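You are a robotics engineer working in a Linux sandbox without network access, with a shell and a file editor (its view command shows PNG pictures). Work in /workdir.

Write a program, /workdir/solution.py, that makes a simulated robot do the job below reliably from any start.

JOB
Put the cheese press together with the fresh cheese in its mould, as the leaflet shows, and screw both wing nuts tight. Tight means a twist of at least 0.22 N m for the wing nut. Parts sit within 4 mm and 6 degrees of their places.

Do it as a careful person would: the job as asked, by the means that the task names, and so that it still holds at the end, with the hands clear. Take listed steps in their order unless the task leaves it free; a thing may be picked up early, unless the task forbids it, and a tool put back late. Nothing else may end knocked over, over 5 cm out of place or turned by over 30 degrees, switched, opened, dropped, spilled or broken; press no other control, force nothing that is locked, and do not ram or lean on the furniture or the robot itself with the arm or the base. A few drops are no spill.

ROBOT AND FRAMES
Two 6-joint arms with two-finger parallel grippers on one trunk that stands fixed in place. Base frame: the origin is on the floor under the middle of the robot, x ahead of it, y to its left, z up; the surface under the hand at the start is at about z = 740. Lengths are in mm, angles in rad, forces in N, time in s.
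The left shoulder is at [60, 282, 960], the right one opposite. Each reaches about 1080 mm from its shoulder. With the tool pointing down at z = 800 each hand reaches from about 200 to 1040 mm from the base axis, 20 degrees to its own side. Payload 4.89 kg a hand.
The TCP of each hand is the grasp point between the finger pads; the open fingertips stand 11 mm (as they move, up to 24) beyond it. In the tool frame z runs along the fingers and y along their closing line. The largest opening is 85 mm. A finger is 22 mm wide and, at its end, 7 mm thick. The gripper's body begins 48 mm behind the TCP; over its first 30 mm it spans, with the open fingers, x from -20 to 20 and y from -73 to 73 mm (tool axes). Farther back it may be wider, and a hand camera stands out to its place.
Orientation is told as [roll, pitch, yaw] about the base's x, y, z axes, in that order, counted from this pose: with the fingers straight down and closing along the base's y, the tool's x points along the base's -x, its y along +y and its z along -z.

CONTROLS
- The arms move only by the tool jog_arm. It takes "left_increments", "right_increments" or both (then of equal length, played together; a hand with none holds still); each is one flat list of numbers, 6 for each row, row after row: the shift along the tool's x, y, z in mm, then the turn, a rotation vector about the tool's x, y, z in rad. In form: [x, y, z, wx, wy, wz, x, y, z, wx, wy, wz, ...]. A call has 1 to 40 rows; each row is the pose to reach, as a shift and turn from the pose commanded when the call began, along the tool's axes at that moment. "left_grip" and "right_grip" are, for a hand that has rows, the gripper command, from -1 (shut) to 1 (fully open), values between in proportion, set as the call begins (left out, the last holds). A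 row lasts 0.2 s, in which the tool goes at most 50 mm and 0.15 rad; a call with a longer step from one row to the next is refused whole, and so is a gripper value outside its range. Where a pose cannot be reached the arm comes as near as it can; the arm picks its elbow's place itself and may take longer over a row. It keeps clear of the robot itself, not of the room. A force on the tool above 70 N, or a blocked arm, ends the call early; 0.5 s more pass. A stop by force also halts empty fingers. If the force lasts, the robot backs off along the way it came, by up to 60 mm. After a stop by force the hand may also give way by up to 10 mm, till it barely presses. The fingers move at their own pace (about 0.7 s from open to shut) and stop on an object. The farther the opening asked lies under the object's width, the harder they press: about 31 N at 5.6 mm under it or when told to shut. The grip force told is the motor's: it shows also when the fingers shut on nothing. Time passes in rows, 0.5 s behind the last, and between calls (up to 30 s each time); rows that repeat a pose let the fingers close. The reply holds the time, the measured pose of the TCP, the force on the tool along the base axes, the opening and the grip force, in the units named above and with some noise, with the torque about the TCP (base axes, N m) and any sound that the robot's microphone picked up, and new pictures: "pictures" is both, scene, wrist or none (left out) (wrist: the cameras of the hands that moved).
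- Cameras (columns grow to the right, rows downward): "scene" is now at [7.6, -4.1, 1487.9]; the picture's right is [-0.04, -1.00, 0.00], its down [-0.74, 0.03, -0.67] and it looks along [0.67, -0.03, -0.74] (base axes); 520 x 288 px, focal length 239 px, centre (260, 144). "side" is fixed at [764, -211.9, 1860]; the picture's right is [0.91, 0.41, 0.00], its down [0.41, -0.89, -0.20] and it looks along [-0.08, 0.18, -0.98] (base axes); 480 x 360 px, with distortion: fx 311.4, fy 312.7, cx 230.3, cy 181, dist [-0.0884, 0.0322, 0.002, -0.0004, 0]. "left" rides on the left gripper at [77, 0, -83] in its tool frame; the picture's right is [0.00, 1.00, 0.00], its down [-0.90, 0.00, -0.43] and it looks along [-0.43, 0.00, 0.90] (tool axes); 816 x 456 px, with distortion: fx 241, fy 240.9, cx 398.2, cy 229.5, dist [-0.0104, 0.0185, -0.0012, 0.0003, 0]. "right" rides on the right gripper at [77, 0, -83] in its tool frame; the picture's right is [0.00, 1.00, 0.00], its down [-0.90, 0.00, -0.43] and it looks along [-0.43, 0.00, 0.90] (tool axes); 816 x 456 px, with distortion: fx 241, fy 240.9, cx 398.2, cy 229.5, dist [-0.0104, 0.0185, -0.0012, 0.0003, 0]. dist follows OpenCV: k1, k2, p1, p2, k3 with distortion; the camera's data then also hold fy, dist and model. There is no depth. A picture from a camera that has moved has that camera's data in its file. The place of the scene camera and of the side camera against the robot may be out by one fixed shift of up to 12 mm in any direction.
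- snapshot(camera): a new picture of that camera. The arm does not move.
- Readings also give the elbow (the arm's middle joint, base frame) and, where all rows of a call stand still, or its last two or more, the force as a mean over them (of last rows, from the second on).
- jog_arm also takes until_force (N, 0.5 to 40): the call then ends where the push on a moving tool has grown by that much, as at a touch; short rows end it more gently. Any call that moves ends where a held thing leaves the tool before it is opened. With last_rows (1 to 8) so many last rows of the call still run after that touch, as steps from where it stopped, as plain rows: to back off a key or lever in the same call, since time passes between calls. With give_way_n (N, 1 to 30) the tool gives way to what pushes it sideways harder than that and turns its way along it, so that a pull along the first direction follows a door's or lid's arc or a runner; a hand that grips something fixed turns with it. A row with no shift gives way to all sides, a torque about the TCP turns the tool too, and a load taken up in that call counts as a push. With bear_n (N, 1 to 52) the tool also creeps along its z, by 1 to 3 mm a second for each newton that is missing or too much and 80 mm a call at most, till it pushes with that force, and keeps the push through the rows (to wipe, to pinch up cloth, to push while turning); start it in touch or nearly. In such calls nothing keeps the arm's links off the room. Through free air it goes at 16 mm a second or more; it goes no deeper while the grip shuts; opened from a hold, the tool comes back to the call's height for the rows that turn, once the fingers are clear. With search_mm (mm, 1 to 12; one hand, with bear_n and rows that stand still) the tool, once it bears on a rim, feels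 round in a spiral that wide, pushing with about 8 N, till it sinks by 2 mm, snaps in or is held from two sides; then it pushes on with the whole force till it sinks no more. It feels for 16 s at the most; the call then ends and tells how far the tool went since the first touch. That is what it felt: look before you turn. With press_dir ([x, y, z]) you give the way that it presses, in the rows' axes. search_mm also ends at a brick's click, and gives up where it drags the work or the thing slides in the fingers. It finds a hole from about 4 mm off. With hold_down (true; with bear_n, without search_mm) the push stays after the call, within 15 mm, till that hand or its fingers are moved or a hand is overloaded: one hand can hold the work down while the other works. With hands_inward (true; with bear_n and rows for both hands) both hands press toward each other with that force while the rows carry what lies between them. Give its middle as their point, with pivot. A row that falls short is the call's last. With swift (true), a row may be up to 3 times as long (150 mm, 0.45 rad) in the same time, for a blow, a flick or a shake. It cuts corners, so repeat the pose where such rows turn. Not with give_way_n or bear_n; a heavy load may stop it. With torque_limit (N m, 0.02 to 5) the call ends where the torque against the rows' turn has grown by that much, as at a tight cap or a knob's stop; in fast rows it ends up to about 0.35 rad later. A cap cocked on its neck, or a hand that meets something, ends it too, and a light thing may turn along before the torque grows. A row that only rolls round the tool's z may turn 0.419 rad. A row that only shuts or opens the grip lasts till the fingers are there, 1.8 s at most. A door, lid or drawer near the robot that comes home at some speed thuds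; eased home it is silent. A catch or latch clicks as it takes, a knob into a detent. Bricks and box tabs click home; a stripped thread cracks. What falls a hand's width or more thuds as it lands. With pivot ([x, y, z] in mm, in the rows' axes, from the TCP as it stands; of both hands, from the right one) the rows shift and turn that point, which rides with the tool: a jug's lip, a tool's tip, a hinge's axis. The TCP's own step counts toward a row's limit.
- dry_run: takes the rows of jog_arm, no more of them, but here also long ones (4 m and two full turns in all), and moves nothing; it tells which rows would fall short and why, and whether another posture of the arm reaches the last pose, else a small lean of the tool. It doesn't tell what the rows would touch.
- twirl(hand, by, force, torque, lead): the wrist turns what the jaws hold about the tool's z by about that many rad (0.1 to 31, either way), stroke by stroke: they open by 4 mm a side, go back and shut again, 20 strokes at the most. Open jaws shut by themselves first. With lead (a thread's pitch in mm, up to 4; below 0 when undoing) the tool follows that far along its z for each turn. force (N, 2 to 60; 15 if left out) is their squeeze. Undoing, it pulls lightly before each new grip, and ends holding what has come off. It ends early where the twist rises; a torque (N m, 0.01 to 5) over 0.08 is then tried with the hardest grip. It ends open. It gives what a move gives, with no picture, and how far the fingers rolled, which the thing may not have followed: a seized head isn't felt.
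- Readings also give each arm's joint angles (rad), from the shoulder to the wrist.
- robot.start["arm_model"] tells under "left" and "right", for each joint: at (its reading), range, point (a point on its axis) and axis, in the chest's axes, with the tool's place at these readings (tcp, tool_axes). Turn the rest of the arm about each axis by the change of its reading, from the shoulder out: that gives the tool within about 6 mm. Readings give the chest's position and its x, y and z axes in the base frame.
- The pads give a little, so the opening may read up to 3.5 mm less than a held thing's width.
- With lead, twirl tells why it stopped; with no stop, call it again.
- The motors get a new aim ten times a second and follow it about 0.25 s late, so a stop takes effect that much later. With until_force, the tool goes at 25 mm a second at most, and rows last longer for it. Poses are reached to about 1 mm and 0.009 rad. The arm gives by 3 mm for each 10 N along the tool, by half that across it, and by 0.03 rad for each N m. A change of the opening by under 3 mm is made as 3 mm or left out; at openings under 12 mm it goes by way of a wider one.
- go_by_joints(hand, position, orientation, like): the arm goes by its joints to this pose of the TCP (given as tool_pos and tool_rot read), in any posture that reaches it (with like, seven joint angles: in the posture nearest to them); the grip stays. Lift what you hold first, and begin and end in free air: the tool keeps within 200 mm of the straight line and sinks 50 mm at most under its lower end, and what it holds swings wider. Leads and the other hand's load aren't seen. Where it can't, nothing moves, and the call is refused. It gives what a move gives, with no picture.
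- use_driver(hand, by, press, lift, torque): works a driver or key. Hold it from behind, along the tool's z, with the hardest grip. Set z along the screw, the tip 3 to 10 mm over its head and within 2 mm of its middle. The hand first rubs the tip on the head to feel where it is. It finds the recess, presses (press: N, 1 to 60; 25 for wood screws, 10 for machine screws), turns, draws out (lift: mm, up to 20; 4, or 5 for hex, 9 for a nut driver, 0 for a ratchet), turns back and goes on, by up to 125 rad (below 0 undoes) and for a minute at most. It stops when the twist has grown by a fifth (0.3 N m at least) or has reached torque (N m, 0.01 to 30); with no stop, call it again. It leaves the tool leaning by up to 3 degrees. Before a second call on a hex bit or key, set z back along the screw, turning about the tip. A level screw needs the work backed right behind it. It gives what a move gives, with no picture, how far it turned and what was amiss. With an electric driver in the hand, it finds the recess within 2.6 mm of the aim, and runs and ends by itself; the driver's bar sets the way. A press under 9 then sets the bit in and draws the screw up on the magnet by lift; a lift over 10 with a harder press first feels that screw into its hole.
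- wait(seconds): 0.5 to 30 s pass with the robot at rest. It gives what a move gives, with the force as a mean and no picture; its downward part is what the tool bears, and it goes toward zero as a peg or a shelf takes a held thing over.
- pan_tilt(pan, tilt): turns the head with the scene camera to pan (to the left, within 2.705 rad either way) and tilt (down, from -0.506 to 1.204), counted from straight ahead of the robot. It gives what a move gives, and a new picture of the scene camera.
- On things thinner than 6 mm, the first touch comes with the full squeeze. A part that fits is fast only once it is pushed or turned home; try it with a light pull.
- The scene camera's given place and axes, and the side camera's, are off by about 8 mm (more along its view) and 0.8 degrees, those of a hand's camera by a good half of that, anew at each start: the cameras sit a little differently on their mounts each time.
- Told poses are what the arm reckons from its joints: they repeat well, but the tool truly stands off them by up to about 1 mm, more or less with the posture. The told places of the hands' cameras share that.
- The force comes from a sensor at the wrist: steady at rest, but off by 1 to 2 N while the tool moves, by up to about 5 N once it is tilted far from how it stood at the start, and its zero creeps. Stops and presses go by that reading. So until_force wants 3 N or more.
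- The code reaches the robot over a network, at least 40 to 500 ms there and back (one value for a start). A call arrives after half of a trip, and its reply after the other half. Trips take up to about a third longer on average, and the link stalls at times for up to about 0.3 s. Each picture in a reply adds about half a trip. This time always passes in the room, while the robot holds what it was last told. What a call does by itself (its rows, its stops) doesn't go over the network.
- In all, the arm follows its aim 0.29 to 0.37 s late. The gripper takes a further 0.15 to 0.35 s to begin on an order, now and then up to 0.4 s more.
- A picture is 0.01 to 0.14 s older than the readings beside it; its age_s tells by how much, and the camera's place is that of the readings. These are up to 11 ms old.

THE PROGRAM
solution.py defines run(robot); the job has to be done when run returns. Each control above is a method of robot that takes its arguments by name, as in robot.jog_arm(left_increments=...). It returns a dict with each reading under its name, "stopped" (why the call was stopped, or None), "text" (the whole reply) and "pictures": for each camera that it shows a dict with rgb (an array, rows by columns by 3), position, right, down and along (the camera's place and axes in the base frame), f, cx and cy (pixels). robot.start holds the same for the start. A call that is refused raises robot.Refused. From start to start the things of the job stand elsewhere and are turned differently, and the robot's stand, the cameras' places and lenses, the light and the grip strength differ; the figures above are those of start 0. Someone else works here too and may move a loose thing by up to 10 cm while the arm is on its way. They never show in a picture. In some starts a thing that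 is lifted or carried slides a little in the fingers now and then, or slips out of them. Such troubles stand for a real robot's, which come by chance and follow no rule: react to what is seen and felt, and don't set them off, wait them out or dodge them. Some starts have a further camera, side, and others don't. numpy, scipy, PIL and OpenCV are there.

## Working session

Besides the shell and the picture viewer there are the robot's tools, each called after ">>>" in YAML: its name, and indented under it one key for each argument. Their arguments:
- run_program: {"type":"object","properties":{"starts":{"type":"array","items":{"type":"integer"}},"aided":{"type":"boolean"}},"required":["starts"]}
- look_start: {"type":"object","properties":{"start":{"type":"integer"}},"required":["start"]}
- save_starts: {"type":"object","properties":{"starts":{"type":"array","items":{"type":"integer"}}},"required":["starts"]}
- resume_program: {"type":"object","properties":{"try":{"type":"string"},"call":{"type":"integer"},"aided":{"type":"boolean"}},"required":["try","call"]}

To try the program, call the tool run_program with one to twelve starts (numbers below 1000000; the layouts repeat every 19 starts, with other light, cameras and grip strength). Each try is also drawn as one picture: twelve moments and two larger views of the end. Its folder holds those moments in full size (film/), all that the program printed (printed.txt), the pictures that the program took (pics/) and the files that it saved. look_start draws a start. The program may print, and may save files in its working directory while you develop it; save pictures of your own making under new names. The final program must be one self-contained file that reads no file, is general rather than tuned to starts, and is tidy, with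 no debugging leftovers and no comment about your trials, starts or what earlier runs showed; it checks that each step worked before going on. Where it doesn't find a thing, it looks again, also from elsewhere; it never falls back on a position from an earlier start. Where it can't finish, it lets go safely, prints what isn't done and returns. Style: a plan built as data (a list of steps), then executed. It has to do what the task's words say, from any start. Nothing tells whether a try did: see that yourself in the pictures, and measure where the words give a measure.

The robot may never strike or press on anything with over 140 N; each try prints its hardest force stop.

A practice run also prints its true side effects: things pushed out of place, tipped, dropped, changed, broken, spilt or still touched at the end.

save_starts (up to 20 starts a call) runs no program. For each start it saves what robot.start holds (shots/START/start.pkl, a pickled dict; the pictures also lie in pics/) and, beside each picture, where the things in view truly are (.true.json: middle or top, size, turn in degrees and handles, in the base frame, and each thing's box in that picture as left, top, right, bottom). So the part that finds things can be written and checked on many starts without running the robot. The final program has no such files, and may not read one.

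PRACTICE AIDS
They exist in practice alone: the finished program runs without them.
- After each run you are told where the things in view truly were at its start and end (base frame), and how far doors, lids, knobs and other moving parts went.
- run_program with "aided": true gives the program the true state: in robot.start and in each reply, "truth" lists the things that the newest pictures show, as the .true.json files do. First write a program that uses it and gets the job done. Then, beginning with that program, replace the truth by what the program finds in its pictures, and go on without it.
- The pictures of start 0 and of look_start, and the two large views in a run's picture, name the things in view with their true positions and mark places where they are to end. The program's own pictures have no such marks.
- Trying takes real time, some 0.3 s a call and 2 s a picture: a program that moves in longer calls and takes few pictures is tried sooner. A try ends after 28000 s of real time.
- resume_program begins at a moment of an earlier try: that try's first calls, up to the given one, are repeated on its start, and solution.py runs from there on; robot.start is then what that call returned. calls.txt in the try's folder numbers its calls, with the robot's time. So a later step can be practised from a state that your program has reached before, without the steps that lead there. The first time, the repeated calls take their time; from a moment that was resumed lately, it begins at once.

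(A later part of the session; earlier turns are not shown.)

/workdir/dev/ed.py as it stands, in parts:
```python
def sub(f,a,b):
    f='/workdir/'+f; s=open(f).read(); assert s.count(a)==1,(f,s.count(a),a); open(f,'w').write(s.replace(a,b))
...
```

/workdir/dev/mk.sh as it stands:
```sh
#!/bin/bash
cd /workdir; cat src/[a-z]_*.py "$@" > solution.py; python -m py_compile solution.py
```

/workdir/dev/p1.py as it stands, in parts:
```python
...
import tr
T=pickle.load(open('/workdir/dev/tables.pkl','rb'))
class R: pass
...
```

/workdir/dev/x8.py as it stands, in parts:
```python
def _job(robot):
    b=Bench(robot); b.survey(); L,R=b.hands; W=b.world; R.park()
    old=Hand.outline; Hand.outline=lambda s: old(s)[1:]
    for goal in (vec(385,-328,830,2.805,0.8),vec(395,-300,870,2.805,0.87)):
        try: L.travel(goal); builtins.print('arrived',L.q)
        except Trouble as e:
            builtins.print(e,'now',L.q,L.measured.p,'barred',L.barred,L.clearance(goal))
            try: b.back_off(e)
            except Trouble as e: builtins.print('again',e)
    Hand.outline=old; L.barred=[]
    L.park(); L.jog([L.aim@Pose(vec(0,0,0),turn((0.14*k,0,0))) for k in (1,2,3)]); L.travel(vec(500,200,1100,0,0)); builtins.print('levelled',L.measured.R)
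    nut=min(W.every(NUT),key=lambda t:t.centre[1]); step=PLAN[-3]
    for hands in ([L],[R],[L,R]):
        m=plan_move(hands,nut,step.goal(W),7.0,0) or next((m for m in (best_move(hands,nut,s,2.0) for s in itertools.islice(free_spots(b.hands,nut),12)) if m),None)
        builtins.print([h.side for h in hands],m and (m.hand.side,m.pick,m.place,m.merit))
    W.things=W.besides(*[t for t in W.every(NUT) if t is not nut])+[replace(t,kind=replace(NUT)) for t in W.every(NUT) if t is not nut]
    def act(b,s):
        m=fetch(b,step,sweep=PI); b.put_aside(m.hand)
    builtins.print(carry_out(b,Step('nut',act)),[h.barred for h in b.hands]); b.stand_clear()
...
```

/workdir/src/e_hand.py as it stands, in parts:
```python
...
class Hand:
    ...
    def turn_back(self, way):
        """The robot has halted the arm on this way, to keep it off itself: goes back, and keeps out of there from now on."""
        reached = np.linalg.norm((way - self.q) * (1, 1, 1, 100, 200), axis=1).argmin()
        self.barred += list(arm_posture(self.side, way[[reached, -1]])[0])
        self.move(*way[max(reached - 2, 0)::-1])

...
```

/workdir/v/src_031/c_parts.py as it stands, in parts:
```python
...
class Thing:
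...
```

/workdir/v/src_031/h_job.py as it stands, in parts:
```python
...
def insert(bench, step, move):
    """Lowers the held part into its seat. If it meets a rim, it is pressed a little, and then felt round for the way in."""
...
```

View /workdir/runs/038_start236/film.png

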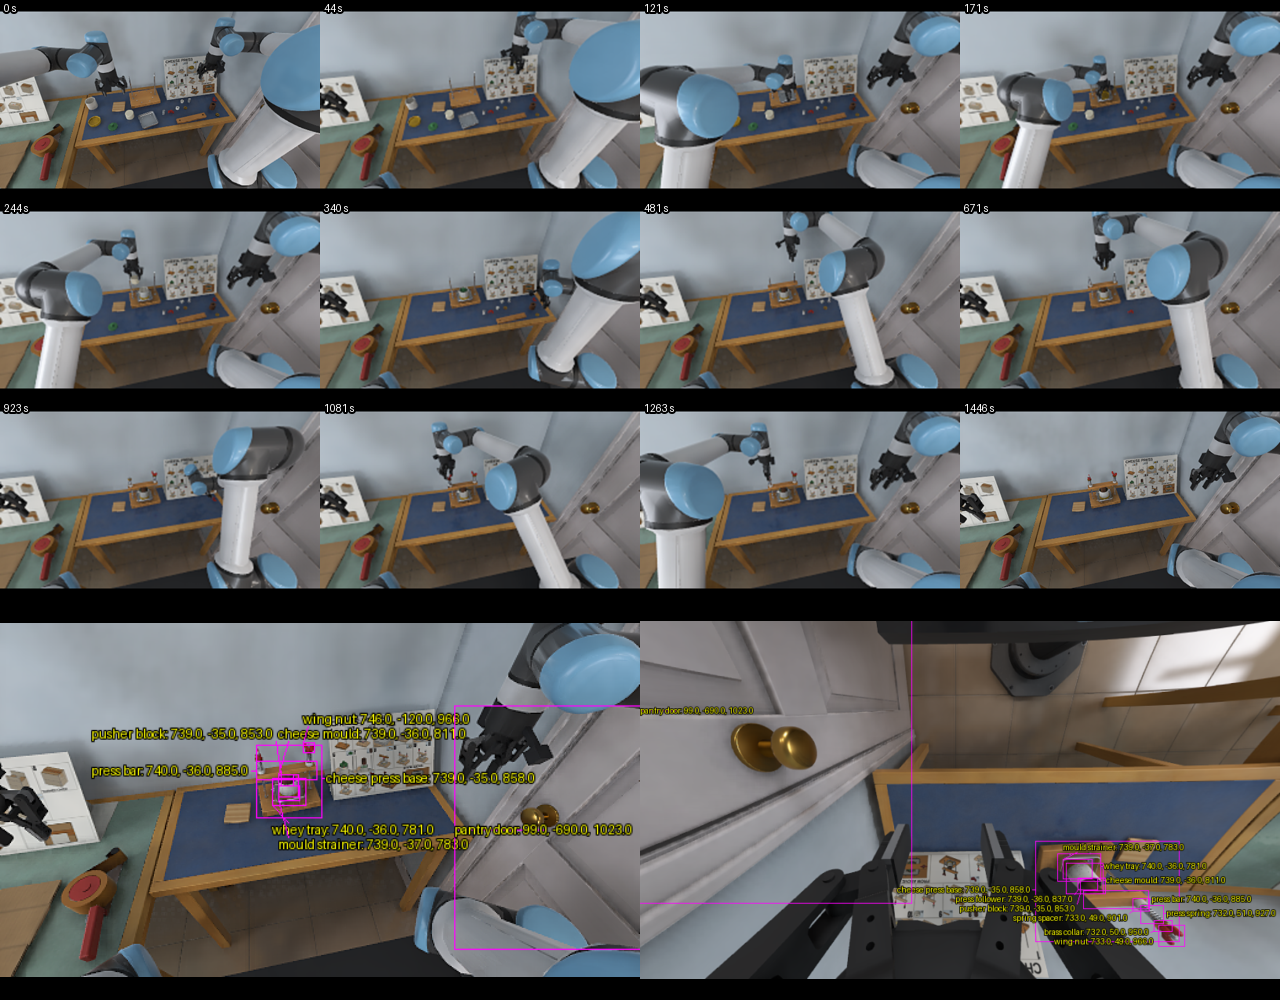

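View /workdir/v/m236.png

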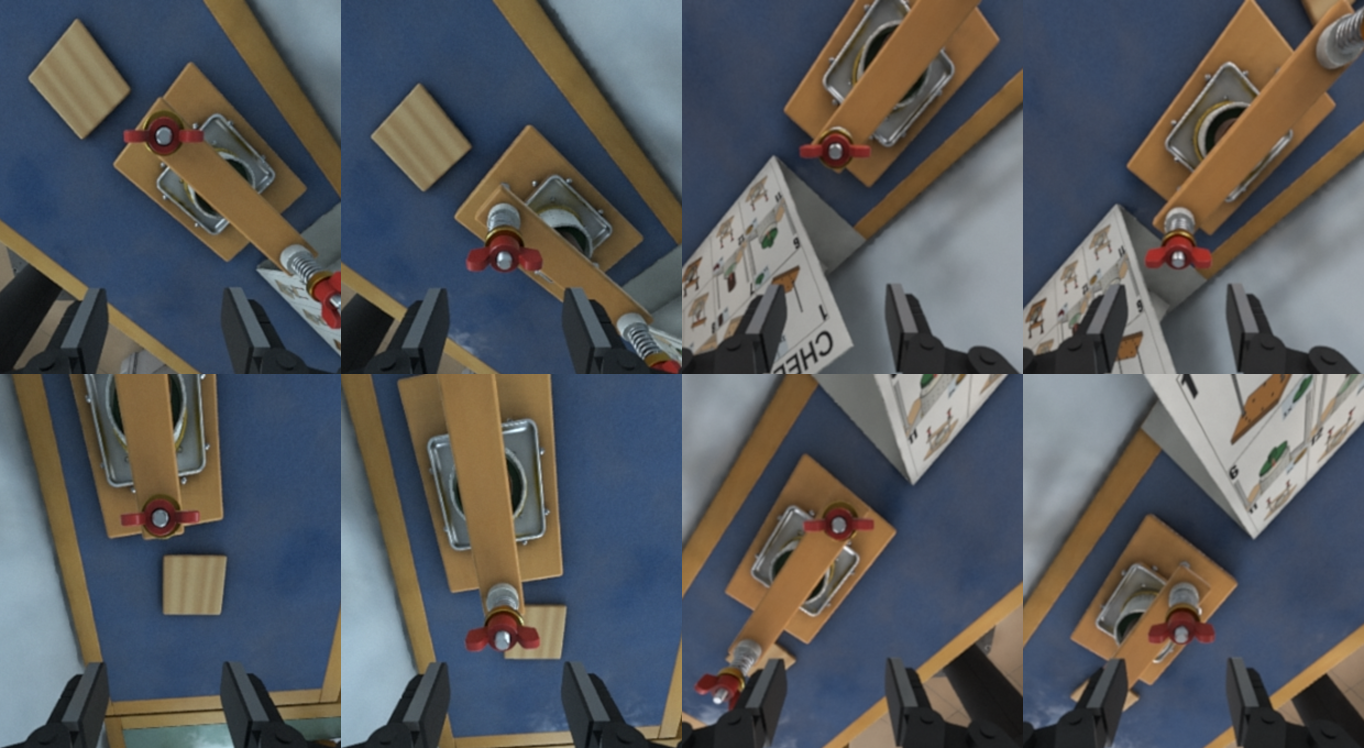

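```bash
cd /workdir && for s in 202 204 201 221; do echo "== $s"; sed -n '/- tighten both/,$p' runs/037_start$s/log.txt | grep -i "torque" | tail -4 | cut -c1-230; done; grep -n -B14 -A2 "for guesses in (firsts, others)" src/*.py | cut -c1-175
```

```text
== 202
[1231|608]    > jog_arm {'torque_limit': 0.23} pos [643.1 -34.5 983.3] F [-0.2  0.6 -0.2] T [-0.1, -0.02, 0.07] w 43.2 stopped in row 10 (left hand): the torque grew by the amount asked; the commanded pose is now the measured one 
[1341|636]    > jog_arm {'torque_limit': 0.2} pos [814.6 -27.4 983.9] F [-0.8 -1.6  0.6] T [0.1, -0.17, -0.12] w 43.2 stopped in row 8 (right hand): the torque grew by the amount asked; the commanded pose is now the measured one 
[1367|649]    > jog_arm {'torque_limit': 0.31} pos [644.  -35.6 982.9] F [0.4 0.5 0.3] T [-0.05, 0.02, -0.09] w 43.2 stopped in row 3 (left hand): the torque grew by the amount asked; the commanded pose is now the measured one 
[1392|662]    > jog_arm {'torque_limit': 0.29} pos [815.  -27.3 983.9] F [-0.4  0.2  0.6] T [0.0, -0.03, -0.08] w 43.2 stopped in row 4 (right hand): the torque grew by the amount asked; the commanded pose is now the measured one 
== 204
[1365|649]    > jog_arm {'torque_limit': 0.28} pos [654. 112. 982.] F [ 0.2  0.8 -0.4] T [-0.14, -0.08, -0.07] w 43.2 stopped in row 8 (left hand): the torque grew by the amount asked; the commanded pose is now the measured one 
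[1470|676]    > jog_arm {'torque_limit': 0.21000000000000002} pos [663.1 -58.  982.2] F [-0.5 -0.3 -0.7] T [-0.01, -0.04, -0.02] w 43.2 stopped in row 10 (left hand): the torque grew by the amount asked; the commanded pose is now 
[1488|688]    > jog_arm {'torque_limit': 0.31} pos [653.9 112.1 981.3] F [-0.3 -0.4 -0.1] T [0.06, -0.04, -0.15] w 43.2 stopped in row 4 (left hand): the torque grew by the amount asked; the commanded pose is now the measured one 
[1512|703]    > jog_arm {'torque_limit': 0.31} pos [663.2 -57.8 981.9] F [-1.   0.1  0. ] T [-0.05, 0.04, -0.14] w 43.2 stopped in row 3 (left hand): the torque grew by the amount asked; the commanded pose is now the measured one 
== 201
[1567|590]    > jog_arm {'torque_limit': 0.28} pos [768.1  80.8 982.9] F [ 0.7  1.3 -0.2] T [-0.12, 0.08, -0.07] w 43.3 stopped in row 32 (left hand): the torque grew by the amount asked; the commanded pose is now the measured one
[1697|619]    > jog_arm {'torque_limit': 0.35} pos [814.8 -82.3 984.1] F [ 0.7 -1.4  0.2] T [0.01, 0.01, -0.1] w 43.3 stopped in row 4 (right hand): the torque grew by the amount asked; the commanded pose is now the measured one 
[1730|632]    > jog_arm {'torque_limit': 0.32} pos [773.3  81.1 982.6] F [1.2 0.5 0.4] T [-0.14, 0.04, -0.09] w 43.3 stopped in row 4 (left hand): the torque grew by the amount asked; the commanded pose is now the measured one 
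[1764|645]    > jog_arm {'torque_limit': 0.33} pos [813.9 -83.4 982.8] F [ 1.2 -0.6 -0.6] T [0.01, 0.11, -0.13] w 43.3 stopped in row 3 (right hand): the torque grew by the amount asked; the commanded pose is now the measured one 
== 221
[1239|604]    > jog_arm {'torque_limit': 0.28} pos [811.7 -35.5 986.1] F [0.9 0.9 0.8] T [-0.14, 0.08, -0.06] w 43.2 stopped in row 30 (right hand): the torque grew by the amount asked; the commanded pose is now the measured one 
[1351|633]    > jog_arm {'torque_limit': 0.19} pos [642.3 -49.6 984.5] F [-0.3 -0.4  1.1] T [0.04, -0.01, -0.11] w 43.2 stopped in row 3 (left hand): the torque grew by the amount asked; the commanded pose is now the measured one 
[1376|646]    > jog_arm {'torque_limit': 0.3} pos [812.2 -34.9 984.6] F [-0.1  1.   0.7] T [-0.14, 0.02, -0.07] w 43.2 stopped in row 3 (right hand): the torque grew by the amount asked; the commanded pose is now the measured one 
[1401|659]    > jog_arm {'torque_limit': 0.33} pos [642.5 -50.3 984.4] F [0.9 0.  1. ] T [-0.02, 0.07, -0.09] w 43.2 stopped in row 3 (left hand): the torque grew by the amount asked; the commanded pose is now the measured one 
src/d_x_find.py-129-        rest, guesses = kind.resting(pitch, under), []
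src/d_x_find.py-130-        known = [thing for thing in world.things if under != DECK or not thing.fitted or thing in rivals]
src/d_x_find.py-131-        colours = colour_map(kind, views, world.table, known, frame.moved(rest(kind.middle)), half, cell)
src/d_x_find.py-132-        period = 2 * PI if pitch else kind.symmetry
src/d_x_find.py-133-        for yaw in np.arange(0, period or 1e-3, min(0.52, 9 / kind.radius) if kind is not CHEESE else 0.79):
src/d_x_find.py-134-            pose = flat_pose(0, 0, 0, yaw) @ rest
src/d_x_find.py-135-            score = cv2.filter2D(colours, -1, footprint(kind, pose, cell), borderType=cv2.BORDER_CONSTANT)
src/d_x_find.py-136-            score[taken | (on_base != (under == DECK))] = -1
src/d_x_find.py-137-            for _ in range(count + (2 if period else 7)):
src/d_x_find.py-138-                _, top, _, (j, i) = cv2.minMaxLoc(score)
src/d_x_find.py-139-                cv2.circle(score, (j, i), int(max(20, min(kind.half)) / cell), -1, -1)
src/d_x_find.py-140-                guesses.append((top, frame @ pose.moved(vec(i - score.shape[0] // 2, j - score.shape[1] // 2, 0) * cell)))
src/d_x_find.py-141-        guesses.sort(key=lambda guess: -guess[0])
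src/d_x_find.py-142-        firsts, others = firsts + guesses[:1], others + guesses[1:]
src/d_x_find.py:143:    return [Thing(kind, pose) for guesses in (firsts, others) for top, pose in sorted(guesses, key=lambda guess: -guess[0]) if top > 0.1]
src/d_x_find.py-144-
src/d_x_find.py-145-
```

```bash
cd /workdir && python - <<'EOF'
import sys; sys.path.insert(0,'/workdir/dev')
from ed import *
sub('src/d_x_find.py','''    return [Thing(kind, pose) for guesses in (firsts, others) for top, pose in sorted(guesses, key=lambda guess: -guess[0]) if top > 0.1]
''','''    ranked = [guess for guesses in (firsts, others) for guess in sorted(guesses, key=lambda guess: -guess[0])]
    return [Thing(kind, pose) for top, pose in ranked if top > 0.1]
''')
sub('src/e_hand.py','way[[reached, -1]])[0])','way[reached:reached + 6])[0])')
EOF
sed -i '/^    nut=min/,/b.stand_clear()$/d' dev/x8.py && sed -i "s/'barred',L.barred/'barred',len(L.barred)/" dev/x8.py && dev/mk.sh dev/hook.py dev/x8.py
```

```text
(no output)
```

>>> run_program:
  starts: [202]
  aided: true

```text
start 202: the program ran to its end; ended at 111 s after 40 calls; force stops 0; side effects: none; picture: runs/039_start202/film.png
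truly, at the start (base frame, mm): cheese press base middle [761.0, -50.0, 858.0], turned 180.0 degrees; whey tray middle [550.0, 198.0, 750.0], turned 2.0 degrees; mould strainer middle [480.0, 383.0, 749.0], turned -115.0 degrees; cheese mould middle [601.0, 378.0, 772.0], turned -64.0 degrees; fresh cheese middle [807.0, 129.0, 761.0], turned 103.0 degrees; press follower middle [822.0, 376.0, 757.0], turned -49.0 degrees; pusher block middle [644.0, -426.0, 763.0], turned 127.0 degrees; press bar middle [496.0, -295.0, 749.0], turned -91.0 degrees; spring spacer middle [620.0, -253.0, 747.0], turned 106.0 degrees; press spring middle [579.0, -114.0, 759.0], turned -19.0 degrees; brass collar middle [511.0, -95.0, 744.0], turned 126.0 degrees; spring spacer middle [601.0, -184.0, 747.0], turned -29.0 degrees; press spring middle [464.0, -89.0, 759.0], turned 153.0 degrees; brass collar middle [517.0, -502.0, 744.0], turned 76.0 degrees; wing nut middle [434.0, -409.0, 749.0], turned -120.0 degrees; wing nut middle [583.0, -53.0, 749.0], turned -65.0 degrees
truly, at the end (base frame, mm): cheese press base middle [761.0, -50.0, 858.0], turned 180.0 degrees; whey tray middle [550.0, 198.0, 750.0], turned 2.0 degrees; mould strainer middle [480.0, 383.0, 749.0], turned -115.0 degrees; cheese mould middle [601.0, 378.0, 772.0], turned -64.0 degrees; fresh cheese middle [807.0, 129.0, 761.0], turned 103.0 degrees; press follower middle [822.0, 376.0, 757.0], turned -49.0 degrees; pusher block middle [644.0, -426.0, 763.0], turned 127.0 degrees; press bar middle [496.0, -295.0, 749.0], turned -91.0 degrees; spring spacer middle [620.0, -253.0, 747.0], turned 106.0 degrees; press spring middle [579.0, -114.0, 759.0], turned -19.0 degrees; brass collar middle [511.0,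 -95.0, 744.0], turned 126.0 degrees; spring spacer middle [601.0, -184.0, 747.0], turned -29.0 degrees; press spring middle [464.0, -89.0, 759.0], turned 153.0 degrees; brass collar middle [517.0, -502.0, 744.0], turned 76.0 degrees; wing nut middle [434.0, -409.0, 749.0], turned -120.0 degrees; wing nut middle [583.0, -53.0, 749.0], turned -65.0 degrees
the left arm did not get there (left hand out of reach, approached as far as the arm can: row 2 (row 2: the arm would meet the other arm; short by 21.0 mm and 0.105 rad)) now [ 360.  430. 1130.    0.    0.] [ 361.7  430.  1130.4] barred 6 [-4.]
no clear way there now [ 360.  430. 1130.    0.    0.] [ 361.7  430.  1130.4] barred 6 [-4.]
levelled [[-1.  0.  0.]
 [ 0.  1.  0.]
 [ 0.  0. -1.]]
```

```bash
cd /workdir && dev/mk.sh && md5sum solution.py && cp solution.py v/final_candidate_3.py && grep -c "development only\|pickle\|open(" solution.py
```

```text
397e62d08feb8381f5cd790ce976328b  solution.py
0
```

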